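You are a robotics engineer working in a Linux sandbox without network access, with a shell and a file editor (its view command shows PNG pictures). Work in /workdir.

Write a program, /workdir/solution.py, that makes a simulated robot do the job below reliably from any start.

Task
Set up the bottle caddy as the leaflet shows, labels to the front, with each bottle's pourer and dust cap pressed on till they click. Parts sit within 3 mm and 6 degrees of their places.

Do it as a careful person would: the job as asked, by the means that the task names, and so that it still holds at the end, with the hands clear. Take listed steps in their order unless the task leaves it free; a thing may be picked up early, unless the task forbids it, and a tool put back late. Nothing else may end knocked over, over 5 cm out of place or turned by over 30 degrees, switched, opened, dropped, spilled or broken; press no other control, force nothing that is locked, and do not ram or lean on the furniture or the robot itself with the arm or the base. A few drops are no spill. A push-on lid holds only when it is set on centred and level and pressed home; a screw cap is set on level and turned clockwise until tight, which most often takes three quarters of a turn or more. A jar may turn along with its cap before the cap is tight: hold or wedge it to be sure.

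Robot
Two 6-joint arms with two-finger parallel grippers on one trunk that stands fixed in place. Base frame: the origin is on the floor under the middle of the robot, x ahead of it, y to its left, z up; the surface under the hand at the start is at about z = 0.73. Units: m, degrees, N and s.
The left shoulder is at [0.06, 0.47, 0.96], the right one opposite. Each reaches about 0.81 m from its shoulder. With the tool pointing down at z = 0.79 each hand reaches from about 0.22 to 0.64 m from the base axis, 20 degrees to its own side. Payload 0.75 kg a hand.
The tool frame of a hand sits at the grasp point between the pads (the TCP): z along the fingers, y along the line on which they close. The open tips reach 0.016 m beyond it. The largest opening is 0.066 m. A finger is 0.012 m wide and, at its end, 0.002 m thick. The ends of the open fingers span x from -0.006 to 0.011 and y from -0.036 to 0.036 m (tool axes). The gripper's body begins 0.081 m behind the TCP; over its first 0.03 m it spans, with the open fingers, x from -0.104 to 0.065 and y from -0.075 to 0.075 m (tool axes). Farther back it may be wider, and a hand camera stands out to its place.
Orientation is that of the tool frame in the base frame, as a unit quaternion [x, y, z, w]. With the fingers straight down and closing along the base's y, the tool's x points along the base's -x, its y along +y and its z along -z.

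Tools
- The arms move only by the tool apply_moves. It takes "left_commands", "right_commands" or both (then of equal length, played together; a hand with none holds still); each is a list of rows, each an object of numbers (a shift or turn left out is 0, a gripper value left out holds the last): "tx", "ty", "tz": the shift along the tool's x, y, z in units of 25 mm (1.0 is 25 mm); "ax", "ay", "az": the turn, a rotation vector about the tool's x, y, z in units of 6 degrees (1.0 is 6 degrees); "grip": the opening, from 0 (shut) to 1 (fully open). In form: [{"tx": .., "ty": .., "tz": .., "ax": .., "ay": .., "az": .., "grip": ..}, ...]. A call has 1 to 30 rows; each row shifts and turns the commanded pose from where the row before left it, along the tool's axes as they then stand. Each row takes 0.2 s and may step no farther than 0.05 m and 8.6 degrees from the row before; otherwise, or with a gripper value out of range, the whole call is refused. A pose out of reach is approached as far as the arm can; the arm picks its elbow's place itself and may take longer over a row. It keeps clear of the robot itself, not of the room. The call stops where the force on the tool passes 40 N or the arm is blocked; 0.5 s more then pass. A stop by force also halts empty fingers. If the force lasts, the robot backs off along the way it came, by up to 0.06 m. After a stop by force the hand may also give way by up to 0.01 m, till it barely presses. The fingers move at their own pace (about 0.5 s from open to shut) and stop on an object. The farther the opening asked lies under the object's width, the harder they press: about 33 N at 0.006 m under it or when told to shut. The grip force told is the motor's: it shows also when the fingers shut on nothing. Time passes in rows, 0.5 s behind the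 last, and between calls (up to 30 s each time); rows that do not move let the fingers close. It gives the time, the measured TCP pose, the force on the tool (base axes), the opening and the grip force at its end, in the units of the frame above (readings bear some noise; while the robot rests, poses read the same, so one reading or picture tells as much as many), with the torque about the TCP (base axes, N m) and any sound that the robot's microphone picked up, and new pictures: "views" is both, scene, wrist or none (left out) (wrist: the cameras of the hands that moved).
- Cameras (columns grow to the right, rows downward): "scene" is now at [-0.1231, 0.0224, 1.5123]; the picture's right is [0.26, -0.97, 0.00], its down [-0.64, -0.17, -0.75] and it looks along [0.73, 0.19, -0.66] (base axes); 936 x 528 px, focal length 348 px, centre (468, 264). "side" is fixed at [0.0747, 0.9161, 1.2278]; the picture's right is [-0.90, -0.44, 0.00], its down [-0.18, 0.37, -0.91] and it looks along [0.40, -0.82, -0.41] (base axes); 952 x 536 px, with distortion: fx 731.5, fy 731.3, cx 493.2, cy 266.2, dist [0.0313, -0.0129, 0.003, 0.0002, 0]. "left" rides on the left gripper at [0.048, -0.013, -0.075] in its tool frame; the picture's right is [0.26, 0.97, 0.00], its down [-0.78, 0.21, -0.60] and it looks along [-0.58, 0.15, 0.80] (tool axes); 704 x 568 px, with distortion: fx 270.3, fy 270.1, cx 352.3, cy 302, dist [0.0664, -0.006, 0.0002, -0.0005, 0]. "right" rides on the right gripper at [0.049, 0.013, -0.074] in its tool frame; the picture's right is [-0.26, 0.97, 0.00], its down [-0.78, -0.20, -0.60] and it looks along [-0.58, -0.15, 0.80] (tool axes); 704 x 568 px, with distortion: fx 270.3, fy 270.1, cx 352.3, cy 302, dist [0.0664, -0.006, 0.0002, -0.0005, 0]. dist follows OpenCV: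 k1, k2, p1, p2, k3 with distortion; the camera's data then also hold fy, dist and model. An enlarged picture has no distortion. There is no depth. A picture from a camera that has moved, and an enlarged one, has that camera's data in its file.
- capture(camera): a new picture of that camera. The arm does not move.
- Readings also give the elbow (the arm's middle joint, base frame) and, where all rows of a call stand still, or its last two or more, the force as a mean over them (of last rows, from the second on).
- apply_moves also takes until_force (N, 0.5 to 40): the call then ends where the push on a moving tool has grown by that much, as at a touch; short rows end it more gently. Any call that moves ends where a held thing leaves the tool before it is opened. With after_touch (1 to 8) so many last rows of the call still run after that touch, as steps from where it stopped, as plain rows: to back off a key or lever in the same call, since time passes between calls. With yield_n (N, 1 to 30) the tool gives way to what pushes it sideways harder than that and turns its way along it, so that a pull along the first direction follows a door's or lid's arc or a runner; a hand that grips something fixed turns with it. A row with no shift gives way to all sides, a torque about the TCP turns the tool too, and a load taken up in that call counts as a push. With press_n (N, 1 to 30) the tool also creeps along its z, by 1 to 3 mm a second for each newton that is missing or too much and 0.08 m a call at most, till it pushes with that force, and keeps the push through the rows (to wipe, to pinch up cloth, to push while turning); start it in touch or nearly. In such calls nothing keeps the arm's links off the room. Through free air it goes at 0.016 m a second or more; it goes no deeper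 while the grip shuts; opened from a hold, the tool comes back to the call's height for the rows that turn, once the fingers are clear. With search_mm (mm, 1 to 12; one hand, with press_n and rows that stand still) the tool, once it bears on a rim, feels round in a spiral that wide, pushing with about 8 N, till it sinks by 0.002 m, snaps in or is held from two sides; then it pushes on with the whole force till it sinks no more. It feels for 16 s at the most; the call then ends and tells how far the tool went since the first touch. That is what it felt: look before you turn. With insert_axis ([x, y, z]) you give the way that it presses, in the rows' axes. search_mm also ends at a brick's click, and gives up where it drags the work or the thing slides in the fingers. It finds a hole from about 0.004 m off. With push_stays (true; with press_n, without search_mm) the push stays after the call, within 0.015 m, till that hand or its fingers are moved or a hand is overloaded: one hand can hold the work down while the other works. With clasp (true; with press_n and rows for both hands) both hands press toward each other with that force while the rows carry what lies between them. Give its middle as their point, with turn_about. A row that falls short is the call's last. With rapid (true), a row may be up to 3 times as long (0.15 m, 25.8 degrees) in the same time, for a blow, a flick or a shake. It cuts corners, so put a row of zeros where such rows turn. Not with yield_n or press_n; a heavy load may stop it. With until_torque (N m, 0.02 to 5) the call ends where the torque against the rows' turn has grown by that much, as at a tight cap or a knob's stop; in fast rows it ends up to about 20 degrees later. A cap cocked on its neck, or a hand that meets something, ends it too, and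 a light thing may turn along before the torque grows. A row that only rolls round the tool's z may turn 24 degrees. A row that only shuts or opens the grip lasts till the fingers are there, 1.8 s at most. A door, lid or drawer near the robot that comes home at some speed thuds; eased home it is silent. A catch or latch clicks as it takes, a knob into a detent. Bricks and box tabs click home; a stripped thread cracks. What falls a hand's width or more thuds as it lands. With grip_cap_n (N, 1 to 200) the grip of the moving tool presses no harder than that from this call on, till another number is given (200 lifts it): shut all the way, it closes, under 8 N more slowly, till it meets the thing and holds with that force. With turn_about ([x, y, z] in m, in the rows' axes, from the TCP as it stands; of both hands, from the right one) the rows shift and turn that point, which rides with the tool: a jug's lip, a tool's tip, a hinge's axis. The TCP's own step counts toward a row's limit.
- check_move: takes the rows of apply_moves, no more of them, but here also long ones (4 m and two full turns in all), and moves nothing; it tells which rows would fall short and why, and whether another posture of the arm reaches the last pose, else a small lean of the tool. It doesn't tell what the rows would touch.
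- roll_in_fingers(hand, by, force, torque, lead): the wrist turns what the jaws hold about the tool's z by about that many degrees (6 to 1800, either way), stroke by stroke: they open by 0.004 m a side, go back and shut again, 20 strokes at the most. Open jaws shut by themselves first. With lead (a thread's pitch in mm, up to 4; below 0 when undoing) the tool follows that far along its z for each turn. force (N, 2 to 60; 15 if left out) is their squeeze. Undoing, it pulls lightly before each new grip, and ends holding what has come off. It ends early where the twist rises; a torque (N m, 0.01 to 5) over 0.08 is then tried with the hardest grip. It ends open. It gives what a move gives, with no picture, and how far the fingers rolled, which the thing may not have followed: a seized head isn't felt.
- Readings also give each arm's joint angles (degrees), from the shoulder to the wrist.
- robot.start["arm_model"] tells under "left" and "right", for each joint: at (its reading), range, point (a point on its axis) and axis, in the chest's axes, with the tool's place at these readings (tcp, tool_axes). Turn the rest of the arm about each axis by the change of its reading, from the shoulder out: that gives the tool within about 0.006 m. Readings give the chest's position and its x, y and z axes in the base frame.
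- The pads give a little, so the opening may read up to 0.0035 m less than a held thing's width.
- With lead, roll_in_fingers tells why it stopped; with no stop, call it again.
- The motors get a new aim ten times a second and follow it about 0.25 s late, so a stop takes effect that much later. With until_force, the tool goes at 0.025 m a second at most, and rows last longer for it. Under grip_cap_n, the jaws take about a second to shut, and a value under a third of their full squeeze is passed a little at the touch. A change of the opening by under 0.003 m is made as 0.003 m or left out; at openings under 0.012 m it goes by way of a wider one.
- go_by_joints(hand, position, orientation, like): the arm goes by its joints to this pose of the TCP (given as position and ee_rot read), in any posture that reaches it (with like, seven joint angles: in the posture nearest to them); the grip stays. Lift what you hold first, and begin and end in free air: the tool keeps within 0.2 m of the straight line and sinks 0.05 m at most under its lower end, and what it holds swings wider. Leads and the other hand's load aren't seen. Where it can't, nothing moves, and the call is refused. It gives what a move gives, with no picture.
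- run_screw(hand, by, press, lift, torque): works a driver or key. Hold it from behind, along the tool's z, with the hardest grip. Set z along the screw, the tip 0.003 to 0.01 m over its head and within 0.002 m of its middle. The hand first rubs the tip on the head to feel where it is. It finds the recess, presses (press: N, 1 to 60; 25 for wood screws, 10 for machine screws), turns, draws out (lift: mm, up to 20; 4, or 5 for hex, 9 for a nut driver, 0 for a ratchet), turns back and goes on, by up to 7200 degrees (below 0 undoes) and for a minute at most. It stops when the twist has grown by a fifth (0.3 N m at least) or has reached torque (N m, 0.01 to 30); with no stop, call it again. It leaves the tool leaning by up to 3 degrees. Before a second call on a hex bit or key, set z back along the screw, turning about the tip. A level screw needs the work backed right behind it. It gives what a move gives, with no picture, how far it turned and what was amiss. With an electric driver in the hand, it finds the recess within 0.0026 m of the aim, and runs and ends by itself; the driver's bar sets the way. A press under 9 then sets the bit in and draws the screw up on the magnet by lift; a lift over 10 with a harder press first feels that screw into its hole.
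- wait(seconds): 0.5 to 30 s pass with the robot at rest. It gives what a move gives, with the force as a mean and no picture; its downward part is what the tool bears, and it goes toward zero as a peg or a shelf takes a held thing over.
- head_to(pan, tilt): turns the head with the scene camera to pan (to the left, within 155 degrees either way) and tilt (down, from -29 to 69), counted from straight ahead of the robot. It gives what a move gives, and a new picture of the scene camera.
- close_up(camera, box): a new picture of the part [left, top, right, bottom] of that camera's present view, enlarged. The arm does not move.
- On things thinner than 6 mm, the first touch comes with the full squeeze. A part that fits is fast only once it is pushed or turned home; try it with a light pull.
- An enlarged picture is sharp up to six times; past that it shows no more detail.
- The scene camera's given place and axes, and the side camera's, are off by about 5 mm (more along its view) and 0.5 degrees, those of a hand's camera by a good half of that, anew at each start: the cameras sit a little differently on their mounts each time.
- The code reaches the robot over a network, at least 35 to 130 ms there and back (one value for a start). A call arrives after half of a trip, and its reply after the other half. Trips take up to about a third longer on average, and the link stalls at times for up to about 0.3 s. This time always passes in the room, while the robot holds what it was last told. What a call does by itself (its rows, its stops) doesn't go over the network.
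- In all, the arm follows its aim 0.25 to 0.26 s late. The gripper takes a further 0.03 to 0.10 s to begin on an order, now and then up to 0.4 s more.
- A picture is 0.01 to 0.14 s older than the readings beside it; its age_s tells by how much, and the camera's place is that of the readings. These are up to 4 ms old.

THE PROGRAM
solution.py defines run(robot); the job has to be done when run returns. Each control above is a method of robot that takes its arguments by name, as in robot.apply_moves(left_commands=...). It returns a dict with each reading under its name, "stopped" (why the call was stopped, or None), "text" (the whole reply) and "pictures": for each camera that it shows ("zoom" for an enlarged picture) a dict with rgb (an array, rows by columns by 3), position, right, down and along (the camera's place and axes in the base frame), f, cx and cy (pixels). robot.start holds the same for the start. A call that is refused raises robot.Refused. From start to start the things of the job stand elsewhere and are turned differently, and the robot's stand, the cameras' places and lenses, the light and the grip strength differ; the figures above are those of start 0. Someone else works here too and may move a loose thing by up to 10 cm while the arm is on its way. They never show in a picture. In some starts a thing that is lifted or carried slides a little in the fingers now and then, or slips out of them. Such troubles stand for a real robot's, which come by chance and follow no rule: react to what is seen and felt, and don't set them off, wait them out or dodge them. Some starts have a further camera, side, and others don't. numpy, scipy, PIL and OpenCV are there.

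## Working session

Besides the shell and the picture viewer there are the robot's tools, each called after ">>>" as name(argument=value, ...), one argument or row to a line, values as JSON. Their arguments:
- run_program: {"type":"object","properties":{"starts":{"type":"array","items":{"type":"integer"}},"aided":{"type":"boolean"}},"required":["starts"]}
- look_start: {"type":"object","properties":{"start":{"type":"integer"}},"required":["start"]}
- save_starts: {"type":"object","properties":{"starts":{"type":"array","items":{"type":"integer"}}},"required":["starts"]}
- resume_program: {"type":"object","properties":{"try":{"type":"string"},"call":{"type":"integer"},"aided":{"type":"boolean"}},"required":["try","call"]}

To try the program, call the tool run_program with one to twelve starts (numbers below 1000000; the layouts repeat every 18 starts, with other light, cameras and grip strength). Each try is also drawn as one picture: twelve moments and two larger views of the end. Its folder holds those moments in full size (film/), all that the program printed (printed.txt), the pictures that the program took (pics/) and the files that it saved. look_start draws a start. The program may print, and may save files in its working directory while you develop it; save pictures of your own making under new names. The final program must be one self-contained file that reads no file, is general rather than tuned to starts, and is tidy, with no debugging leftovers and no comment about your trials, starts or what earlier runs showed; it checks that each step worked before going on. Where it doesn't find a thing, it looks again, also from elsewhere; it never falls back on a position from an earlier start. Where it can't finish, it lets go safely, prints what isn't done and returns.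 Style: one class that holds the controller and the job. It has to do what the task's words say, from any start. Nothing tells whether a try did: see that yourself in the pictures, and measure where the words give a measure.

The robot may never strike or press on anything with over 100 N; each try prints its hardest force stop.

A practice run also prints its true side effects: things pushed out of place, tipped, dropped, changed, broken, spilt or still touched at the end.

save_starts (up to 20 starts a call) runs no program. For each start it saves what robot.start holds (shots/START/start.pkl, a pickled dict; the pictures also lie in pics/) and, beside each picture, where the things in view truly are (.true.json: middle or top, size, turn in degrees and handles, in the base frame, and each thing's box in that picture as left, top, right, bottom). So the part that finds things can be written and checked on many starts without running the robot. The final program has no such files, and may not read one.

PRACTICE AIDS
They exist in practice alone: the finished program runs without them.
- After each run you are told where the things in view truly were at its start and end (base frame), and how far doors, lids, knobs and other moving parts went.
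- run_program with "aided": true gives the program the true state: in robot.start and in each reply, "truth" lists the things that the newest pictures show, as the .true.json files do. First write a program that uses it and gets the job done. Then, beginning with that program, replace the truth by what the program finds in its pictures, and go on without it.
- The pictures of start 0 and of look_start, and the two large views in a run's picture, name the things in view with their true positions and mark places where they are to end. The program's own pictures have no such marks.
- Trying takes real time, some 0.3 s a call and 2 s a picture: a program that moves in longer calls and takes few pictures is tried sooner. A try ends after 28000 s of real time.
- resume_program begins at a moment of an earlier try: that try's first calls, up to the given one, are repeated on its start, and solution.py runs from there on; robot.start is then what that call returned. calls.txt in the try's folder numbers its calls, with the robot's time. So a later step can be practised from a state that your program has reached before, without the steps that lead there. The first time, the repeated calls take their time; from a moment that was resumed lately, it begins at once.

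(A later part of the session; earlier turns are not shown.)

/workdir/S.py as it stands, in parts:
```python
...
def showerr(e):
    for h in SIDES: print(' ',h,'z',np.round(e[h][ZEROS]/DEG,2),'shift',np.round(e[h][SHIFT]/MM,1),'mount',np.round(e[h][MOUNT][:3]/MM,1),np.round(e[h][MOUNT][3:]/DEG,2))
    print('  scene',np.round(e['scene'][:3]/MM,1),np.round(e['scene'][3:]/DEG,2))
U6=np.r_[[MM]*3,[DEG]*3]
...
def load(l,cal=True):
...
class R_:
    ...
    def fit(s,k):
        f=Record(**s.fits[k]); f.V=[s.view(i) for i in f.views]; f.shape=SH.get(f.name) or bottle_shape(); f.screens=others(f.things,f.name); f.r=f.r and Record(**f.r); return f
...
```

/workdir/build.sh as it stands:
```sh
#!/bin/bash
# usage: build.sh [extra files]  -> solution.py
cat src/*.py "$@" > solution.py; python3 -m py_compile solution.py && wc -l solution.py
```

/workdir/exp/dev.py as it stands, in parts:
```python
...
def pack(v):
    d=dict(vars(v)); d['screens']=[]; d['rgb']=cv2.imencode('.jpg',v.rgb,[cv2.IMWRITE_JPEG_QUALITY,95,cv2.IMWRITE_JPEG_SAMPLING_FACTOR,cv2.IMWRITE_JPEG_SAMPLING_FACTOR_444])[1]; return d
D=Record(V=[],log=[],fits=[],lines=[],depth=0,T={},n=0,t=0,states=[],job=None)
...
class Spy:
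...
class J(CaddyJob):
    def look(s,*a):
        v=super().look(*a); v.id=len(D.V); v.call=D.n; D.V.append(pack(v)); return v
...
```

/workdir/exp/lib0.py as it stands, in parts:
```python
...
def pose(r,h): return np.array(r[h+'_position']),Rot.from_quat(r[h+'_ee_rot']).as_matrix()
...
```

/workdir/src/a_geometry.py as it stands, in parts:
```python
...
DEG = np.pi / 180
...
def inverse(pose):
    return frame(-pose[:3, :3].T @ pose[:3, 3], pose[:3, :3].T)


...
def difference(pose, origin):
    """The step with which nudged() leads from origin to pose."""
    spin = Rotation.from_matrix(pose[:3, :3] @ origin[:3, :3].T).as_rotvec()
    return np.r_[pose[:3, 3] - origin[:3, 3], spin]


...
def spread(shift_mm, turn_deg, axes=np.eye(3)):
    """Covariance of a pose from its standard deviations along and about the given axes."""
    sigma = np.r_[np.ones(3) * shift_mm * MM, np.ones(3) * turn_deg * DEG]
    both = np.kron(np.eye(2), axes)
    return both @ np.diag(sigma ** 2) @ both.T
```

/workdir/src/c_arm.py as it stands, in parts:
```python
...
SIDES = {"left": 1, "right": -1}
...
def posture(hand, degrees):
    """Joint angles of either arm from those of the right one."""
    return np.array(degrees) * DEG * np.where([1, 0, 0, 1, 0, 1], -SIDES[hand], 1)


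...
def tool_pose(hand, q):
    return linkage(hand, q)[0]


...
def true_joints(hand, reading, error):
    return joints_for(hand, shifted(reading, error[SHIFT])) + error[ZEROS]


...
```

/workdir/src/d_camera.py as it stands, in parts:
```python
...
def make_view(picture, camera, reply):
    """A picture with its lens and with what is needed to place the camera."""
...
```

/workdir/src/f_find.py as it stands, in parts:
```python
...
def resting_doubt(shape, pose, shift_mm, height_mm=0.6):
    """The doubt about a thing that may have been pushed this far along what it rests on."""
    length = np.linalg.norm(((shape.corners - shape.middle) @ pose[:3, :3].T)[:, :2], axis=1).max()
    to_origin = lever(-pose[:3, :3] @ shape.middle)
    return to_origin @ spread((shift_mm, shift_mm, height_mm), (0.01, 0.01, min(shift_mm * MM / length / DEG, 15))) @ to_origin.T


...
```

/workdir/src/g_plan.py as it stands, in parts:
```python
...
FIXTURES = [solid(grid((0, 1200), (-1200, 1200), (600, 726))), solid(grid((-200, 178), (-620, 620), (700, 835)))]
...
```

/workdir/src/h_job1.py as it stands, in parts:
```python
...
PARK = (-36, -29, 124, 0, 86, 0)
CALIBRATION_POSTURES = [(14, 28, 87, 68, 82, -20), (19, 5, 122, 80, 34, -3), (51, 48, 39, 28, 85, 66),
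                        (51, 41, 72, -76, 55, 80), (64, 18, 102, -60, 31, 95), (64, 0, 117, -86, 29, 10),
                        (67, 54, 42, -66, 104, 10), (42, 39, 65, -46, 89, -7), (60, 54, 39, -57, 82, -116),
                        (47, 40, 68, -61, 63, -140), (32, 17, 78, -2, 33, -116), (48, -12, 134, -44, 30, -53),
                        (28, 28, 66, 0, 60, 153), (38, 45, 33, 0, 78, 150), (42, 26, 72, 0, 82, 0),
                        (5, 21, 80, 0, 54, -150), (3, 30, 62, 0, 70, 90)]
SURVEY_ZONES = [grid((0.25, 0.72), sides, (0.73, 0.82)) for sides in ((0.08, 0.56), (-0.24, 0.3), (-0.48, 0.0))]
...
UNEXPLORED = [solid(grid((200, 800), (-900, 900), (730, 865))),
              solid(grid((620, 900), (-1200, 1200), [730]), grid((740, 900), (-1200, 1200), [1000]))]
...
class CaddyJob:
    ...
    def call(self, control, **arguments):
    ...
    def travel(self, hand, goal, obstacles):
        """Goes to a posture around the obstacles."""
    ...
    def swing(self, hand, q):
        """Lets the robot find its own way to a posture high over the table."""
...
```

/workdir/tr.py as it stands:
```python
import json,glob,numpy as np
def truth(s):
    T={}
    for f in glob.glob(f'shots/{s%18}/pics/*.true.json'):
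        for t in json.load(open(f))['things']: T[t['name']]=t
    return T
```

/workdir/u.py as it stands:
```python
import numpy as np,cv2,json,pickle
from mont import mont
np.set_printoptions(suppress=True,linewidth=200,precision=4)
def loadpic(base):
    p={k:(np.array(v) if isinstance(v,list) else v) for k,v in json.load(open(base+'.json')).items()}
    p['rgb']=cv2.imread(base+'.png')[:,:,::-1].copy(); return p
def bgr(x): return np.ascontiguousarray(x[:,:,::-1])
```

View /workdir/v/a.png

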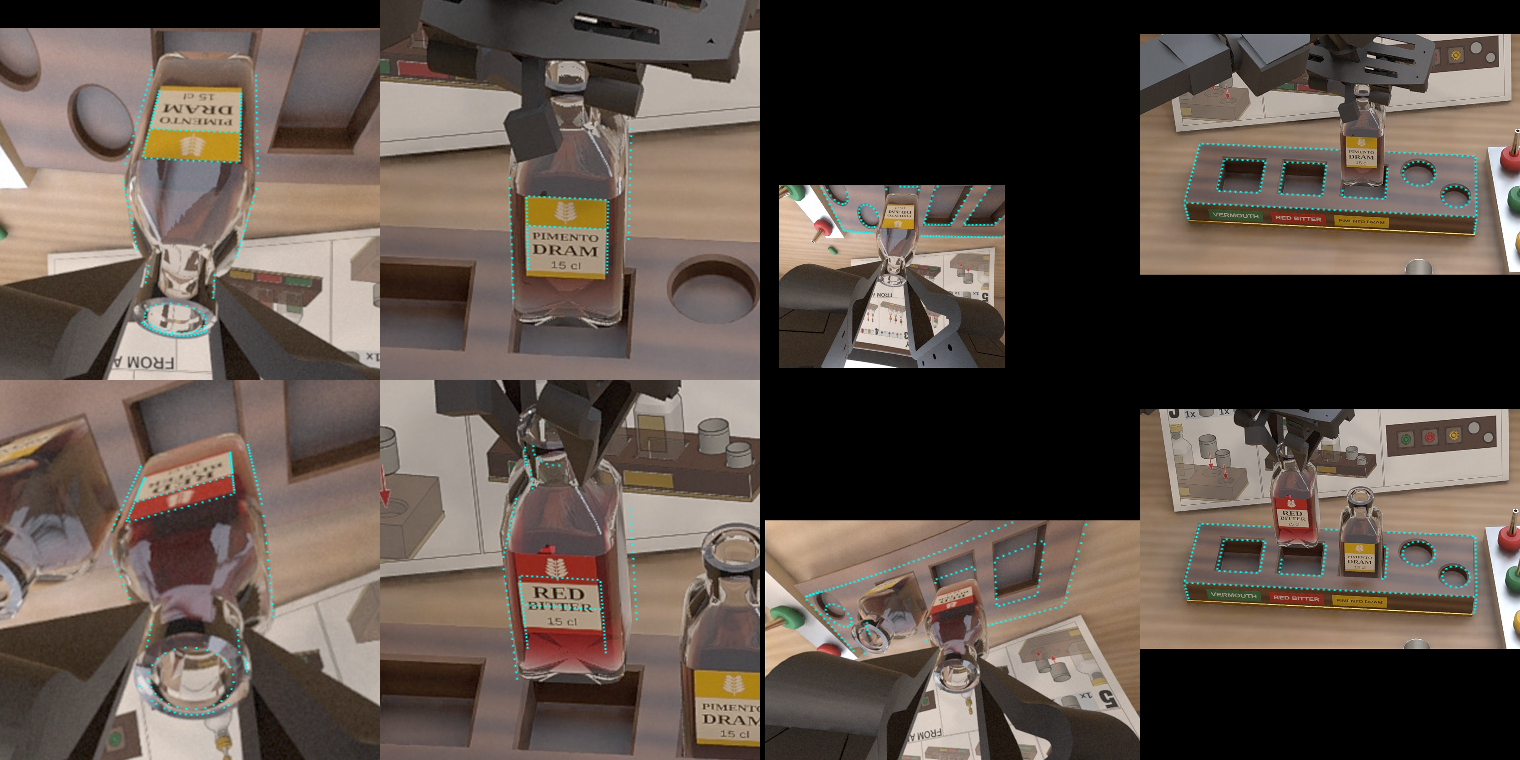

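```bash
cd /workdir && cat > exp/k5.py <<'EOF'
from S import *
np.set_printoptions(precision=1)
for run in('012_start3','012_start22'):
  r=R_(run); showerr(r.errors); n=0
  for k,f in enumerate(r.fits):
    if f['why']=='line_up' and f['name']=='caddy' and n<7:
        n+=1; f=r.fit(k); v=f.V[0]; h=v.camera; o=[o for c,_,o in r.log[:f.call] if h+'_position' in o][-1]
        q=posture(h,np.delete(o[h+'_joint angles'],2)); e=r.errors[h]
        a=fit(f.V[:1],f.shape,f.expected,spread(7,1),f.screens); a=fit(f.V[:1],f.shape,a.pose,spread(2,.5),f.screens); b=fit(f.V[1:],f.shape,f.expected,resting_doubt(f.shape,f.expected,3,.1),f.screens)
        tool=tool_pose(h,true_joints(h,v.readings[h],e)); true=b.pose@inverse(a.pose)@tool
        print(k,h[0],q/DEG,'FK-read',difference(tool_pose(h,q),v.readings[h])/U6,'true-own',difference(true,tool)/U6,round(a.match,2))
EOF
./py exp/k5.py; cat runs/012_start3/calls.txt | sed -n 152,157p | cut -c1-300; ./py -c "
from S import *
r=R_('012_start3'); print(r.log[151][2]['text'][-500:]); print(r.log[155][2]['text'][-500:]); print(pickle.load(open('shots/3/start.pkl','rb'))['arm_model']['left'])"
```

```text
  left z [ 0.3 -0.4  0.1 -0.6 -4.6 -1.3] shift [-11.1  -0.3  -1.2] mount [ 0.3  0.8 -1.4] [ 0.2  0.1 -0. ]
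  right z [-1.4 -0.3 -0.3  4.   1.4  1.4] shift [ 6.  -3.9 -1.2] mount [ 0.4  1.9 -3.5] [-0.1  0.1  0. ]
  scene [-0.9 -3.4 -2.9] [ 0.4 -0.5 -0.1]
173 l [-49.3  57.   31.8  15.2  74.  -31.9] FK-read [-0.7 -0.3 -0.2  0.   0.  -0.1] true-own [ 1.5  0.  -1.4  0.2  0.1  0.2] 0.81
174 l [-49.3  57.   31.8  15.2  74.  -31.9] FK-read [-0.7 -0.3 -0.2  0.   0.  -0.1] true-own [ 1.7  2.2 -0.4 -0.3  0.3 -0.1] 0.58
197 l [-40.5  62.5  15.9   1.6  97.2  -4.9] FK-read [ 0.4  0.3  0.4 -0.  -0.1 -0. ] true-own [12.8  0.4  1.6  0.6  0.2  0.4] 0.67
198 l [-40.5  62.5  15.9   1.6  97.2  -4.9] FK-read [ 0.4  0.3  0.4 -0.  -0.1 -0. ] true-own [-11.5   1.8  -2.2   1.1  -1.2  -0.8] 0.23
219 l [-40.5  58.6  21.7   1.4  93.8  -5.9] FK-read [-0.5 -0.1 -0.2  0.   0.1 -0.1] true-own [11.4  1.  -0.   0.6  0.4  0.4] 0.69
220 l [-40.5  58.6  21.7   1.4  93.8  -5.9] FK-read [-0.5 -0.1 -0.2  0.   0.1 -0.1] true-own [11.6  4.3 -0.9 -0.1  0.3  0.3] 0.54
256 l [-34.2  54.9  31.7   0.1  97.7 -28.1] FK-read [-0.2 -0.1  0.1  0.   0.1 -0.1] true-own [ 5.  -0.8  1.1  0.7  0.3  0.3] 0.67
  left z [ 1.  -0.4 -0.4 -2.8  1.4 -5. ] shift [ 4.9 -0.2 -4.2] mount [ 2.5  1.8 -0.7] [-0.1 -0.1 -0.1]
  right z [ 0.2 -0.4 -0.3 -0.5  0.9  1.2] shift [ 4.9 -1.8 -5.6] mount [-2.5 -4.2  1.6] [ 0.2 -0.1  0. ]
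  scene [-6.1  1.7 -3.1] [-0.  -0.7 -0.2]
261 l [-38.9  50.3  39.5   2.9  89.5  29.9] FK-read [ 0.1  0.  -0.2  0.1  0.   0. ] true-own [-0.7  0.   0.8 -0.2 -0.1 -0.3] 0.7
262 l [-38.9  50.3  39.5   2.9  89.5  29.9] FK-read [ 0.1  0.  -0.2  0.1  0.   0. ] true-own [-0.6  0.9  0.8 -0.  -0.1 -0.2] 0.63
285 l [-31.6  39.5  59.4  -0.3  81.8 -64.6] FK-read [ 0.1  0.2 -0.3 -0.1  0.1  0.1] true-own [ 0.4 -1.   0.8  0.2  0.3 -0.2] 0.59
286 l [-31.6  39.5  59.4  -0.3  81.8 -64.6] FK-read [ 0.1  0.2 -0.3 -0.1  0.1  0.1] true-own [ 0.3  5.7  2.  -0.3  0.3 -0.3] 0.46
302 l [-31.6  39.4  59.3  -0.2  82.1 -64.8] FK-read [ 0.1  0.2  0.3  0.  -0.  -0. ] true-own [ 1.  -0.5  1.  -0.1  0.4 -0.3] 0.59
303 l [-31.6  39.4  59.3  -0.2  82.1 -64.8] FK-read [ 0.1  0.2  0.3  0.  -0.  -0. ] true-own [-0.1  2.1  0.5 -0.6  0.  -0.3] 0.54
326 l [-25.8  32.6  72.2   3.4  74.9 -16.8] FK-read [ 0.   0.2  0.1 -0.   0.1 -0. ] true-own [ 0.3  1.6 -1.2 -0.  -0.  -0.2] 0.83
152 345.1 s apply_moves
153 345.1 s capture
154 345.2 s close_up
155 345.8 s capture
156 347.3 s apply_moves
157 353.9 s apply_moves
ight_ee_rot: [0.311, 0.95, 0.005, -0.009]
right_force: [8.0, -4.9, 1.2]
right_mean force: [8.02, -4.37, 2.29]
right_moment: [-0.12, -0.32, -0.02]
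right_finger_gap: 0.066
right_grasp_force: 0.1
right_joint angles: [-35.7, -28.9, 0.0, 124.3, 0.2, 85.8, 0.5]
right_elbow: [-0.0149, -0.4159, 1.2509]
left joints allow a turn about the tool's z of: [180.0, -170.0]
chest position: [-0.0001, 0.0001, 0.9599]
chest axes: [[1.0, 0.0, -0.0001], [0.0, 1.0, 0.0], [0.0001, 0.0, 1.0]]
head pan, tilt: [0.1, 50.1]
t_joint angles: [-35.7, -28.9, 0.0, 124.3, 0.2, 85.8, 0.5]
right_elbow: [-0.0149, -0.4159, 1.2509]
left joints allow a turn about the tool's z of: [180.0, -170.0]
chest position: [-0.0002, 0.0001, 0.9599]
chest axes: [[1.0, 0.0, 0.0002], [0.0, 1.0, 0.0], [-0.0002, 0.0, 1.0]]
head pan, tilt: [0.1, 50.1]
stops so far: 1, the hardest at 40 N
stopped in row 5 (left hand): the force on the tool passed its limit at 40 N (the readings are from after the stop); the commanded pose is now the measured one
{'at': [51.05, 12.62, 0.0, 76.36, 0.0, 91.79, 50.97], 'range': [[-175.0, 175.0], [-104.0, 70.0], [0.0, 0.0], [2.0, 178.0], [-175.0, 175.0], [-105.0, 126.0], [-175.0, 175.0]], 'point': [[0.06, 0.47, -0.0481], [0.06, 0.47, 0.0], [0.06, 0.47, 0.0], [0.1377, 0.3738, 0.2797], [0.2634, 0.2183, 0.2833], [0.3263, 0.1406, 0.2851], [0.3254, 0.1417, 0.1804]], 'axis': [[0.0, 0.0, -1.0], [0.7777, 0.6286, 0.0], [0.0, 0.0, 0.0], [0.7777, 0.6286, 0.0], [-0.6285, 0.7776, -0.0179], [0.7777, 0.6286, 0.0], [0.0084, -0.0103, 0.9999]], 'slides': [False, False, False, False, False, False, False], 'tcp': [0.3247, 0.1426, 0.0854], 'tool_axes': [[-1.0, 0.0005, 0.0076], [0.0006, 0.9999, 0.0103], [-0.0076, 0.0103, -0.9999]]}
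```

```bash
cd /workdir && cat > exp/e8.py <<'EOF'
def run(robot):
    j=D.job=J(Spy(robot)); rng=np.random.default_rng(0)
    for h in SIDES: j.swing(h,posture(h,PARK))
    j.cameras["scene"]=make_view(j.call("head_to",pan=0,tilt=50)["pictures"]["scene"],"scene",j.reply)
    [j.look('scene',z) for z in SURVEY_ZONES]
    for h in SIDES:
        P=list(CALIBRATION_POSTURES)
        for q1,q4,q5,q6 in((25,0,98,20),(55,0,60,40),(50,-50,85,-30)):
            P+=[(q1,75-(q3+11)/2-2,q3,q4,q5,q6) for q3 in(52,45,40,36,33,30,27,24,19)]
        for p in P:
            try: j.travel(h,posture(h,p),FIXTURES+UNEXPLORED); j.look(h)
            except Setback as e: print(p,str(e)[:40]); j.swing(h,posture(h,PARK))
        j.swing(h,posture(h,PARK))
    pickle.dump(dict(V=D.V,log=D.log,errors=j.errors,cameras={c:pack(v) for c,v in j.cameras.items()}),open('data.pkl','wb'))
EOF
./build.sh exp/dev.py exp/e8.py; grep -v "check_hold\|find\|yaw 180" runs/012_start22/log.txt | sed 's/ -0.0 / 0 /g; s/ 0.0 / 0 /g' | cut -c6-150 | sed -n '1,150p'
```

```text
1753 solution.py
  308 pick large measure
  320  fit#234 pick large measure [0.6 -0.3 -0.3 0 0 4.0] m 0.69 t 0.63 s 1.00 true-fit [-4.8 1.7 -0.4] yaw 0 tilt 0
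  322  settle 1 [0.9 0.2 0.9] [0.1 -0.1 0.2] tilt 36 q3 58
  325  settle 3 [0.5 -0.5 1.9] [0.2 0.3 0.3] tilt 36 q3 57
  327  shut 33.30 33.20
  330 set_down left
  340  settle 1 [-0.4 -1.2 0.7] [-0.2 0.1 -0.0] tilt 35 q3 65
  341  settle 1 [-0.9 0 -0.8] [0.2 0.4 0.1] tilt 35 q3 65
  345  fit#239 set_down large measure [-0.2 -2.3 -1.3 0 0.0 1.7] m 0.50 t 0.71 s 1.00 true-fit [-3.8 1.3 1.3] yaw 0 tilt 0
  345  !! SETBACK the large measure isn't where it was
  345 back_off
  356 pick yellow bottle
  362  fit#256 pick yellow bottle [-0.5 -0.1 0 0.0 0 -0.1] m 0.65 t 0.81 s 1.00 true-fit [-2.6 1.7 -0.3] yaw -0 tilt 0
  366  settle 2 [-0.7 -0.9 -1.5] [0.3 0.3 0.0] tilt -0 q3 104
  369  settle 3 [-0.2 -0.3 -0.1] [0.3 0.3 -0.2] tilt -0 q3 104
  370  shut 26.90 33.10
  373 insert left
  379  fit#261 line_up caddy [0.2 0.2 -0.3 0 0 0.1] m 0.72 t 0.98 s 0.92 true-fit [-4.6 0.4 0.1] yaw 0 tilt 0
  379  fit#262 line_up caddy [0.1 -1.6 -0.2 0 0 0.2] m 0.59 t 0.98 s 0.92 true-fit [-4.5 2.2 0.0] yaw -180 tilt 0
  382  settle 2 [-0.1 -0.1 -1.1] [-0.1 0.3 0.2] tilt -1 q3 35
  387  settle 5 [0.2 0 -4.3] [0.1 0.1 0.3] tilt -1 q3 38
  387  enter left
  389   at [-0.0 0.5 15.5] F [3.8 -3.2 2.1] gap 26.90
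  391   at [-0.1 0.3 -0.3] F [2.9 -1.4 3.9] gap 26.90
  392   at [0.6 0 -0.4] F [9.2 -7.4 9.5] gap 26.90
  396  fit#263 inspect caddy [0.1 -0.1 -0.1 0 0 -0.0] m 0.71 t 0.98 s 0.91 true-fit [-4.6 0.5 0.2] yaw 0 tilt 0
  396  fit#264 inspect caddy [0.0 -1.8 -0.2 0 0 0.0] m 0.57 t 0.98 s 0.91 true-fit [-4.6 2.2 0.3] yaw -180 tilt 0
  396  fit#265 inspect yellow bottle [-0.3 0 -0.1 0 0.0 -0.3] m 0.62 t 0.61 s 0.97 true-fit [-3.9 2.5 0.3] yaw 1 tilt 0
  402 pick red bottle
  410  fit#280 pick red bottle [-0.4 0.6 0.1 0 0 4.6] m 0.57 t 0.95 s 1.00 true-fit [-2.8 1.0 0.6] yaw 0 tilt 0
  413  settle 1 [0.2 -0.5 -0.6] [0.0 -0.2 0.2] tilt -0 q3 124
  416  settle 3 [-0.1 0.2 -2.1] [0.1 -0.1 0.1] tilt -0 q3 125
  417  shut 26.00 33.30
  420 insert left
  428  fit#285 line_up caddy [0.4 0.1 -0.2 0 -0.0 -0.0] m 0.65 t 0.98 s 0.81 true-fit [-5.1 0.4 0.3] yaw 0 tilt 0
  428  fit#286 line_up caddy [0.4 0.1 -0.1 0 -0.0 -0.0] m 0.49 t 0.98 s 0.78 true-fit [-5.0 0.4 0.3] yaw -180 tilt 0
  431  settle 2 [-0.9 -0.2 -1.8] [-0.2 0.1 0.1] tilt -3 q3 59
  441  settle 10 [0.7 -0.4 -3.9] [-0.0 0 0.2] tilt -3 q3 59
  441  enter left
  443   at [2.0 -1.0 21.3] F [9.4 -4.1 12.4] gap 26.00
  444   at [-0.2 0.4 25.9] F [3.1 -1.8 -10.9] gap 26.00
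  446   at [2.5 -0.9 21.4] F [1.4 0.9 7.0] gap 26.00
  448   at [0.8 -0.3 26.1] F [1.9 -1.2 -12.1] gap 26.00
  450   at [1.5 0.1 21.1] F [7.2 -4.6 1.4] gap 26.00
  451   at [-0.5 1.4 25.8] F [1.7 -2.3 -11.4] gap 26.00
  453   at [1.1 1.5 21.0] F [10.8 -4.6 14.4] gap 26.00
  454   at [-0.4 -0.6 28.1] F [6.2 -3.2 -8.7] gap 26.00
  456   at [0.7 -1.8 21.6] F [3.8 -1.4 9.9] gap 26.00
  458   at [-0.8 -1.4 27.4] F [3.1 -0.3 -10.5] gap 26.00
  460   at [4.8 -1.3 21.0] F [4.7 -2.7 10.7] gap 26.00
  461   at [4.2 0.1 28.3] F [2.1 -0.2 -9.4] gap 26.00
  463   at [3.5 0.9 21.2] F [20.3 -13.1 -1.9] gap 26.00
  464   at [1.7 2.8 30.0] F [-1.0 0.4 -9.8] gap 26.00
  466   at [0.8 3.7 20.8] F [19.4 -9.9 1.8] gap 26.00
  468   at [6.5 3.9 19.6] F [-1.8 5.2 19.2] gap 26.30
  468   !! SETBACK the red bottle sticks above its seat
  468 back_off
  480 insert left
  489  fit#302 line_up caddy [-0.1 0.4 -0.1 0 -0.0 0.0] m 0.69 t 0.97 s 0.80 true-fit [-5.0 0.1 0.4] yaw 0 tilt 0
  489  fit#303 line_up caddy [-0.2 -1.2 0 0.0 0 0.0] m 0.59 t 0.97 s 0.80 true-fit [-4.9 1.6 0.3] yaw -180 tilt 0
  495  settle 4 [-0.6 0.1 -4.6] [0.1 0.1 0.0] tilt 0 q3 61
  504  settle 10 [-0.3 1.3 -4.8] [0.3 -0.1 0.0] tilt 0 q3 61
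  504  enter left
  506   at [1.6 -1.2 21.3] F [3.8 -1.8 4.5] gap 26.00
  508   at [0.5 -1.4 32.1] F [13.4 -9.4 -5.5] gap 26.00
  510   at [1.4 -0.7 20.9] F [-7.1 5.9 2.7] gap 26.00
  512   at [4.3 1.0 4.3] F [-1.1 1.0 3.3] gap 26.00
  515  fit#304 inspect caddy [0.2 -0.3 -0.1 0 -0.0 -0.0] m 0.70 t 0.98 s 0.82 true-fit [-5.2 0.4 0.5] yaw 0 tilt 0
  515  fit#305 inspect caddy [0.2 -0.4 -0.1 0 -0.0 0.0] m 0.53 t 0.98 s 0.76 true-fit [-5.1 0.5 0.5] yaw -180 tilt 0
  515  fit#306 inspect red bottle [-0.5 0.5 -0.2 0 0.0 0.8] m 0.55 t 0.76 s 0.97 true-fit [-4.1 0.9 0.7] yaw -1 tilt 0
  521 pick green bottle
  528  fit#321 pick green bottle [-0.4 -1.3 -0.1 0 0 -2.7] m 0.57 t 0.88 s 1.00 true-fit [-3.9 1.3 -0.5] yaw 1 tilt 0
  530  settle 1 [-0.4 -0.5 0.9] [0.1 -0.4 0.4] tilt 0 q3 69
  533  settle 3 [-0.1 0.3 -0.9] [0.4 -0.2 -0.4] tilt 0 q3 69
  534  shut 26.90 33.20
  538 insert left
  543  fit#326 line_up caddy [-0.1 -1.2 0.2 0 0 0.1] m 0.73 t 0.98 s 0.72 true-fit [-5.1 1.6 0.3] yaw 0 tilt 0
  543  fit#327 line_up caddy [-0.1 -0.9 -0.1 0 0 0.1] m 0.65 t 0.98 s 0.66 true-fit [-5.1 1.3 0.6] yaw -180 tilt 0
  544  settle 1 [-0.2 0.3 -0.1] [0.1 0.1 0.0] tilt -0 q3 71
  546  settle 1 [-0.2 0.3 -0.0] [0.1 0.1 0.1] tilt -0 q3 72
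  546  enter left
  548   at [0.1 0.7 14.6] F [1.0 -1.0 2.9] gap 26.90
  550   at [0.7 0.2 -0.3] F [5.2 -0.4 9.6] gap 26.90
  551   at [1.1 0.2 -0.4] F [6.3 -2.6 10.7] gap 26.90
  554  fit#328 inspect caddy [-0.0 0.7 -0.4 0 -0.0 -0.0] m 0.74 t 0.98 s 0.65 true-fit [-5.0 0.9 0.7] yaw 0 tilt 0
  554  fit#329 inspect caddy [-0.2 0.3 -0.1 0 -0.0 -0.0] m 0.65 t 0.98 s 0.66 true-fit [-4.9 1.3 0.4] yaw -180 tilt 0
  554  fit#330 inspect green bottle [-0.1 0.2 0 0.0 0 0.2] m 0.67 t 0.60 s 0.97 true-fit [-4.1 0.8 0.7] yaw -1 tilt 0
  560 pick green pourer
  568  fit#345 pick green pourer [-0.4 0.5 -0.1 0 -0.0 -2.3] m 0.77 t 0.87 s 1.00 true-fit [-5.6 0.6 2.1] yaw -0 tilt 0
  575  settle 4 [-0.2 0.7 -3.2] [-0.1 -0.1 0.3] tilt 9 q3 54
  577  settle 2 [0.6 -0.3 -2.3] [-0.4 -0.1 0.3] tilt 9 q3 54
  578  shut 27.40 32.50
  582 set_down right
  591  settle 2 [-0.1 0 1.5] [-0.3 -0.2 0.4] tilt 9 q3 81
  593  settle 2 [0.7 -0.1 -0.1] [-0.3 -0.2 0.2] tilt 9 q3 81
  599  fit#350 set_down green pourer [-0.2 0.1 -1.1 0 -0.0 6.1] m 0.62 t 0.90 s 1.00 true-fit [-4.8 1.9 1.1] yaw -0 tilt 0
  606 pick green pourer
  614  fit#365 pick green pourer [0.4 -0.2 -1.0 0 0.0 -4.1] m 0.62 t 0.83 s 1.00 true-fit [-5.2 2.1 2.1] yaw -0 tilt 0
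  619  settle 2 [-0.2 -0.2 -0.3] [-0.0 0 0.4] tilt -0 q3 69
  620  settle 1 [0.2 0.3 0.2] [0.1 0 0.2] tilt -0 q3 69
  621  shut 27.40 33.10
  626 insert left
  631  fit#370 line_up green bottle [0.1 -0.1 0.1 0 0.0 -0.2] m 0.65 t 0.58 s 0.97 true-fit [-4.2 1.0 0.6] yaw -1 tilt 0
  635  settle 2 [0.2 -0.1 -1.6] [-0.3 -0.1 0.3] tilt 0 q3 70
  636  settle 1 [-0.1 0.1 -0.4] [-0.2 0 0.4] tilt 0 q3 71
  636  enter left
  638   at [0.2 0 12.8] F [1.3 -1.1 5.1] gap 27.40
  640   at [0.2 -0.2 2.1] F [1.5 -1.0 5.8] gap 27.40
  640  press left
  641   at [-0.2 0.2 -1.0] push 12.00 F [10.5 -5.1 12.4] gap 27.40
  642   at [-0.4 0.4 -1.0] push 14.00 F [-7.8 3.8 7.4] gap 27.40
  643   at [-0.3 0.3 -1.2] push 16.00 F [8.6 -4.3 15.9] gap 27.40
  644   >> heard snap
  644   at [-0.4 0.4 -2.0] push 18.00 F [-4.3 1.4 10.3] gap 27.40
  645   at [-0.4 0.3 -1.9] push 20.00 F [-7.3 3.2 0.5] gap 27.40
  650  fit#371 inspect green bottle [-0.1 0 0 0 0.0 0.1] m 0.70 t 0.55 s 0.71 true-fit [-4.0 1.0 0.6] yaw -1 tilt 0
  650  fit#372 inspect green pourer [-0.1 -0.3 -0.1 0 0 0.2] m 0.73 t 0.89 s 1.00 true-fit [-3.9 1.2 0.7] yaw 0 tilt 0
  654 pick red pourer
  664  fit#387 pick red pourer [0.0 0.5 0 0.0 0 -5.6] m 0.75 t 0.86 s 0.91 true-fit [-4.7 1.2 1.2] yaw -0 tilt 0
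  668  settle 2 [-0.6 0.4 -2.3] [-0.3 0.1 0.0] tilt 27 q3 60
  670  settle 2 [-0.0 0.4 -1.1] [-0.2 -0.1 0.0] tilt 27 q3 60
  671  shut 27.40 32.60
  675 set_down right
  684  settle 1 [-0.9 0.3 -0.2] [0.1 0.2 0.1] tilt 26 q3 61
  685  settle 1 [-1.0 0 -0.6] [-0.0 0.2 -0.0] tilt 26 q3 61
  691  fit#392 set_down red pourer [-0.6 0.7 -0.6 0 -0.0 -3.2] m 0.75 t 0.81 s 1.00 true-fit [-3.4 1.3 0.6] yaw -0 tilt 0
  699 pick red pourer
  706  fit#407 pick red pourer [0.5 0.1 -0.7 0 0 -0.9] m 0.77 t 0.90 s 1.00 true-fit [-3.9 1.2 1.3] yaw -0 tilt 0
  710  settle 2 [-0.6 -1.0 -0.4] [-0.3 0.2 0.5] tilt 0 q3 102
  716  settle 6 [0.4 -0.6 -2.9] [-0.2 -0.2 0.2] tilt 0 q3 102
  718  shut 27.40 33.80
  722 insert left
  727  fit#412 line_up red bottle [-0.5 0.2 0.1 0 0.0 0.2] m 0.59 t 0.71 s 0.97 true-fit [-3.9 1.7 0.6] yaw -1 tilt 0
  730  settle 1 [0.5 0 -3.9] [0.1 0.2 0.4] tilt 0 q3 58
  732  settle 2 [-0.3 0.3 -3.5] [0.1 0.2 0.5] tilt 0 q3 58
  732  enter left
  734   at [0.4 0.3 14.4] F [1.0 -1.0 4.6] gap 27.40
  735   at [0.7 0 4.7] F [1.5 -1.6 5.1] gap 27.40
  735  press left
  736   at [-0.6 0.6 -3.3] push 12.00 F [3.1 -1.3 7.5] gap 27.40
  737   at [-0.5 0.5 -3.3] push 14.00 F [3.2 -2.3 8.8] gap 27.40
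  738   at [-0.6 0.4 -3.6] push 16.00 F [-11.7 6.4 9.6] gap 27.40
  739   at [-0.7 0.5 -3.6] push 18.00 F [-9.6 6.0 11.3] gap 27.40
  740   at [0.0 -0.1 -3.8] push 20.00 F [-2.8 1.0 16.8] gap 27.40
  741   at [0.5 -0.3 -3.8] push 22.00 F [6.5 -3.4 21.4] gap 27.40
  742   >> heard snap
  742   at [-0.3 0.1 -4.8] push 24.00 F [6.8 -4.6 20.9] gap 27.40
  743   at [-0.3 -0.1 -4.5] push 26.00 F [-12.2 9.0 0.6] gap 27.40
  748  fit#413 inspect red bottle [-0.3 -0.1 0 0 0.0 -0.1] m 0.64 t 0.70 s 0.71 true-fit [-3.6 1.8 0.6] yaw -1 tilt 0
  748  fit#414 inspect red pourer [-0.4 -0.2 0.1 0 0 -0.5] m 0.74 t 0.89 s 1.00 true-fit [-3.2 2.0 0.5] yaw 0 tilt 0
```

>>> run_program(
  starts=[3,8,10,12],
  aided=true,
)

```text
start 3: the program ran to its end; ended at 312 s after 190 calls; force stops 0; side effects: none; picture: runs/013_start3/film.png
truly, at the start (base frame, m): bottle caddy middle [0.513, 0.041, 0.748], turned -94.0 degrees; square vermouth bottle middle [0.51, 0.39, 0.794], turned -129.0 degrees; square red bitter bottle middle [0.49, 0.291, 0.794], turned -96.0 degrees; square pimento dram bottle middle [0.58, 0.307, 0.794], turned -112.0 degrees; large thimble measure middle [0.339, 0.146, 0.75], turned 175.0 degrees; small thimble measure middle [0.391, -0.05, 0.745], turned -131.0 degrees; green pourer middle [0.483, -0.166, 0.774], turned -88.0 degrees; green dust cap middle [0.63, -0.219, 0.737], turned -169.0 degrees; red pourer middle [0.543, -0.164, 0.774], turned -88.0 degrees; red dust cap middle [0.354, -0.214, 0.742], turned -107.0 degrees; yellow pourer middle [0.423, -0.169, 0.774], turned -88.0 degrees; yellow dust cap middle [0.469, -0.251, 0.737], turned 106.0 degrees; pourer holder middle [0.483, -0.166, 0.742], turned -88.0 degrees
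truly, at the end (base frame, m): bottle caddy middle [0.513, 0.041, 0.748], turned -94.0 degrees; square vermouth bottle middle [0.51, 0.39, 0.794], turned -129.0 degrees; square red bitter bottle middle [0.49, 0.291, 0.794], turned -96.0 degrees; square pimento dram bottle middle [0.58, 0.307, 0.794], turned -112.0 degrees; large thimble measure middle [0.339, 0.146, 0.75], turned 175.0 degrees; small thimble measure middle [0.391, -0.05, 0.745], turned -131.0 degrees; green pourer middle [0.483, -0.166, 0.774], turned -88.0 degrees; green dust cap middle [0.63, -0.219, 0.737], turned -169.0 degrees; red pourer middle [0.543, -0.164, 0.774], turned -88.0 degrees; red dust cap middle [0.354, -0.214, 0.742], turned -107.0 degrees; yellow pourer middle [0.423, -0.169, 0.774], turned -88.0 degrees; yellow dust cap middle [0.469, -0.251, 0.737], turned 106.0 degrees; green mailer left inner wall middle [0.255, -0.673, 0.731], turned to 0.0 degrees (shut 90.0, open 0.0); green mailer left wall top middle [0.255, -0.703, 0.731], turned to 0.0 degrees (shut 90.0, open 0.0); cherry pick middle [0.395, 0.589, 0.753], turned -90.0 degrees; green mailer left outer wall middle [0.255, -0.734, 0.731], turned to -0.0 degrees (shut 90.0, open 0.0)
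truly, parts that move: green mailer left inner wall turns from 90 (shut) to 0 (open) degrees: 0 at the start, 0 to 0 on the way, 0 at the end; green mailer left wall top turns from 90 (shut) to 0 (open) degrees: 0 at the start, 0 to 0 on the way, 0 at the end; green mailer left outer wall turns from 90 (shut) to 0 (open) degrees: -0 at the start, -0 to -0 on the way, -0 at the end; green mailer left front ear turns from 90 (shut) to 0 (open) degrees: -0 at the start, -0 to -0 on the way, -0 at the end

start 8: the program ran to its end; ended at 307 s after 190 calls; force stops 0; side effects: none; picture: runs/013_start8/film.png
truly, at the start (base frame, m): bottle caddy middle [0.561, -0.031, 0.748], turned -88.0 degrees; square vermouth bottle middle [0.659, 0.247, 0.794], turned 148.0 degrees; square red bitter bottle middle [0.408, 0.071, 0.794], turned 134.0 degrees; square pimento dram bottle middle [0.562, 0.215, 0.794], turned -129.0 degrees; large thimble measure middle [0.316, 0.029, 0.75], turned 31.0 degrees; small thimble measure middle [0.316, -0.12, 0.745], turned -138.0 degrees; green pourer middle [0.527, -0.266, 0.774], turned -102.0 degrees; green dust cap middle [0.591, -0.397, 0.742], turned -65.0 degrees; red pourer middle [0.585, -0.278, 0.774], turned -102.0 degrees; red dust cap middle [0.471, -0.354, 0.742], turned -83.0 degrees; yellow pourer middle [0.468, -0.253, 0.774], turned -102.0 degrees; yellow dust cap middle [0.397, -0.339, 0.742], turned -53.0 degrees; pourer holder middle [0.527, -0.266, 0.742], turned -102.0 degrees; leaflet middle [0.757, -0.144, 0.863], turned -96.0 degrees
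truly, at the end (base frame, m): bottle caddy middle [0.561, -0.031, 0.748], turned -88.0 degrees; square vermouth bottle middle [0.659, 0.247, 0.794], turned 148.0 degrees; square red bitter bottle middle [0.408, 0.071, 0.794], turned 134.0 degrees; square pimento dram bottle middle [0.562, 0.215, 0.794], turned -129.0 degrees; large thimble measure middle [0.316, 0.029, 0.75], turned 31.0 degrees; small thimble measure middle [0.316, -0.12, 0.745], turned -138.0 degrees; green pourer middle [0.527, -0.266, 0.774], turned -102.0 degrees; green dust cap middle [0.591, -0.397, 0.742], turned -65.0 degrees; red pourer middle [0.585, -0.278, 0.774], turned -102.0 degrees; red dust cap middle [0.471, -0.354, 0.742], turned -83.0 degrees; yellow pourer middle [0.468, -0.253, 0.774], turned -102.0 degrees; yellow dust cap middle [0.397, -0.339, 0.742], turned -53.0 degrees; cherry pick middle [0.395, 0.489, 0.753], turned -90.0 degrees; green mailer left inner wall middle [0.255, -0.773, 0.731], turned to 0.0 degrees (shut 90.0, open 0.0); garnish rest middle [0.395, 0.465, 0.743], turned -90.0 degrees; green mailer left wall top middle [0.255, -0.803, 0.731], turned to 0.0 degrees (shut 90.0, open 0.0)
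truly, parts that move: green mailer left inner wall turns from 90 (shut) to 0 (open) degrees: 0 at the start, 0 to 0 on the way, 0 at the end; green mailer left wall top turns from 90 (shut) to 0 (open) degrees: 0 at the start, 0 to 0 on the way, 0 at the end; green mailer left outer wall turns from 90 (shut) to 0 (open) degrees: -0 at the start, -0 to -0 on the way, -0 at the end; green mailer left front ear turns from 90 (shut) to 0 (open) degrees: -0 at the start, -0 to -0 on the way, -0 at the end

start 10: the program ran to its end; ended at 313 s after 190 calls; force stops 0; side effects: none; picture: runs/013_start10/film.png
truly, at the start (base frame, m): bottle caddy middle [0.487, 0.022, 0.748], turned -92.0 degrees; square vermouth bottle middle [0.596, 0.395, 0.794], turned 53.0 degrees; square red bitter bottle middle [0.498, 0.245, 0.794], turned -105.0 degrees; square pimento dram bottle middle [0.574, 0.261, 0.794], turned -57.0 degrees; large thimble measure middle [0.343, 0.377, 0.75], turned 15.0 degrees; small thimble measure middle [0.506, 0.382, 0.745], turned 4.0 degrees; green pourer middle [0.493, -0.205, 0.774], turned -89.0 degrees; green dust cap middle [0.61, -0.166, 0.742], turned -123.0 degrees; red pourer middle [0.553, -0.205, 0.774], turned -89.0 degrees; red dust cap middle [0.378, -0.146, 0.737], turned 12.0 degrees; yellow pourer middle [0.433, -0.206, 0.774], turned -89.0 degrees; yellow dust cap middle [0.557, -0.267, 0.742], turned -84.0 degrees; pourer holder middle [0.493, -0.205, 0.742], turned -89.0 degrees
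truly, at the end (base frame, m): bottle caddy middle [0.487, 0.022, 0.748], turned -92.0 degrees; square vermouth bottle middle [0.596, 0.395, 0.794], turned 53.0 degrees; square red bitter bottle middle [0.498, 0.245, 0.794], turned -105.0 degrees; square pimento dram bottle middle [0.574, 0.261, 0.794], turned -57.0 degrees; large thimble measure middle [0.343, 0.377, 0.75], turned 15.0 degrees; small thimble measure middle [0.506, 0.382, 0.745], turned 4.0 degrees; green pourer middle [0.493, -0.205, 0.774], turned -89.0 degrees; green dust cap middle [0.61, -0.166, 0.742], turned -123.0 degrees; red pourer middle [0.553, -0.205, 0.774], turned -89.0 degrees; red dust cap middle [0.378, -0.146, 0.737], turned 12.0 degrees; yellow pourer middle [0.433, -0.206, 0.774], turned -89.0 degrees; yellow dust cap middle [0.557, -0.267, 0.742], turned -84.0 degrees; green mailer left inner wall middle [0.255, -0.673, 0.731], turned to 0.0 degrees (shut 90.0, open 0.0); green mailer left wall top middle [0.255, -0.703, 0.731], turned to 0.0 degrees (shut 90.0, open 0.0); cherry pick middle [0.395, 0.589, 0.753], turned -90.0 degrees; green mailer left outer wall middle [0.255, -0.734, 0.731], turned to -0.0 degrees (shut 90.0, open 0.0)
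truly, parts that move: green mailer left inner wall turns from 90 (shut) to 0 (open) degrees: 0 at the start, 0 to 0 on the way, 0 at the end; green mailer left wall top turns from 90 (shut) to 0 (open) degrees: 0 at the start, 0 to 0 on the way, 0 at the end; green mailer left outer wall turns from 90 (shut) to 0 (open) degrees: -0 at the start, -0 to -0 on the way, -0 at the end; green mailer left front ear turns from 90 (shut) to 0 (open) degrees: -0 at the start, -0 to -0 on the way, -0 at the end

start 12: the program ran to its end; ended at 310 s after 190 calls; force stops 0; side effects: none; picture: runs/013_start12/film.png
truly, at the start (base frame, m): bottle caddy middle [0.53, 0.036, 0.748], turned 77.0 degrees; square vermouth bottle middle [0.664, 0.38, 0.794], turned -19.0 degrees; square red bitter bottle middle [0.468, 0.319, 0.794], turned 37.0 degrees; square pimento dram bottle middle [0.558, 0.326, 0.794], turned -64.0 degrees; large thimble measure middle [0.398, 0.095, 0.75], turned -86.0 degrees; small thimble measure middle [0.305, 0.291, 0.745], turned -73.0 degrees; green pourer middle [0.458, -0.207, 0.774], turned -84.0 degrees; green dust cap middle [0.607, -0.215, 0.742], turned -82.0 degrees; red pourer middle [0.517, -0.201, 0.774], turned -84.0 degrees; red dust cap middle [0.42, -0.277, 0.737], turned -61.0 degrees; yellow pourer middle [0.398, -0.213, 0.774], turned -84.0 degrees; yellow dust cap middle [0.576, -0.281, 0.737], turned -103.0 degrees; pourer holder middle [0.458, -0.207, 0.742], turned -84.0 degrees
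truly, at the end (base frame, m): bottle caddy middle [0.53, 0.036, 0.748], turned 77.0 degrees; square vermouth bottle middle [0.664, 0.38, 0.794], turned -19.0 degrees; square red bitter bottle middle [0.468, 0.319, 0.794], turned 37.0 degrees; square pimento dram bottle middle [0.558, 0.326, 0.794], turned -64.0 degrees; large thimble measure middle [0.398, 0.095, 0.75], turned -86.0 degrees; small thimble measure middle [0.305, 0.291, 0.745], turned -73.0 degrees; green pourer middle [0.458, -0.207, 0.774], turned -84.0 degrees; green dust cap middle [0.607, -0.215, 0.742], turned -82.0 degrees; red pourer middle [0.517, -0.201, 0.774], turned -84.0 degrees; red dust cap middle [0.42, -0.277, 0.737], turned -61.0 degrees; yellow pourer middle [0.398, -0.213, 0.774], turned -84.0 degrees; yellow dust cap middle [0.576, -0.281, 0.737], turned -103.0 degrees; green mailer left inner wall middle [0.255, -0.673, 0.731], turned to 0.0 degrees (shut 90.0, open 0.0); cherry pick middle [0.395, 0.589, 0.753], turned -90.0 degrees; green mailer left wall top middle [0.255, -0.703, 0.731], turned to 0.0 degrees (shut 90.0, open 0.0); kumquat middle [0.395, 0.52, 0.751], turned -90.0 degrees
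truly, parts that move: green mailer left inner wall turns from 90 (shut) to 0 (open) degrees: 0 at the start, 0 to 0 on the way, 0 at the end; green mailer left wall top turns from 90 (shut) to 0 (open) degrees: 0 at the start, 0 to 0 on the way, 0 at the end; green mailer left outer wall turns from 90 (shut) to 0 (open) degrees: -0 at the start, -0 to -0 on the way, -0 at the end; green mailer left front ear turns from 90 (shut) to 0 (open) degrees: -0 at the start, -0 to -0 on the way, -0 at the end
```

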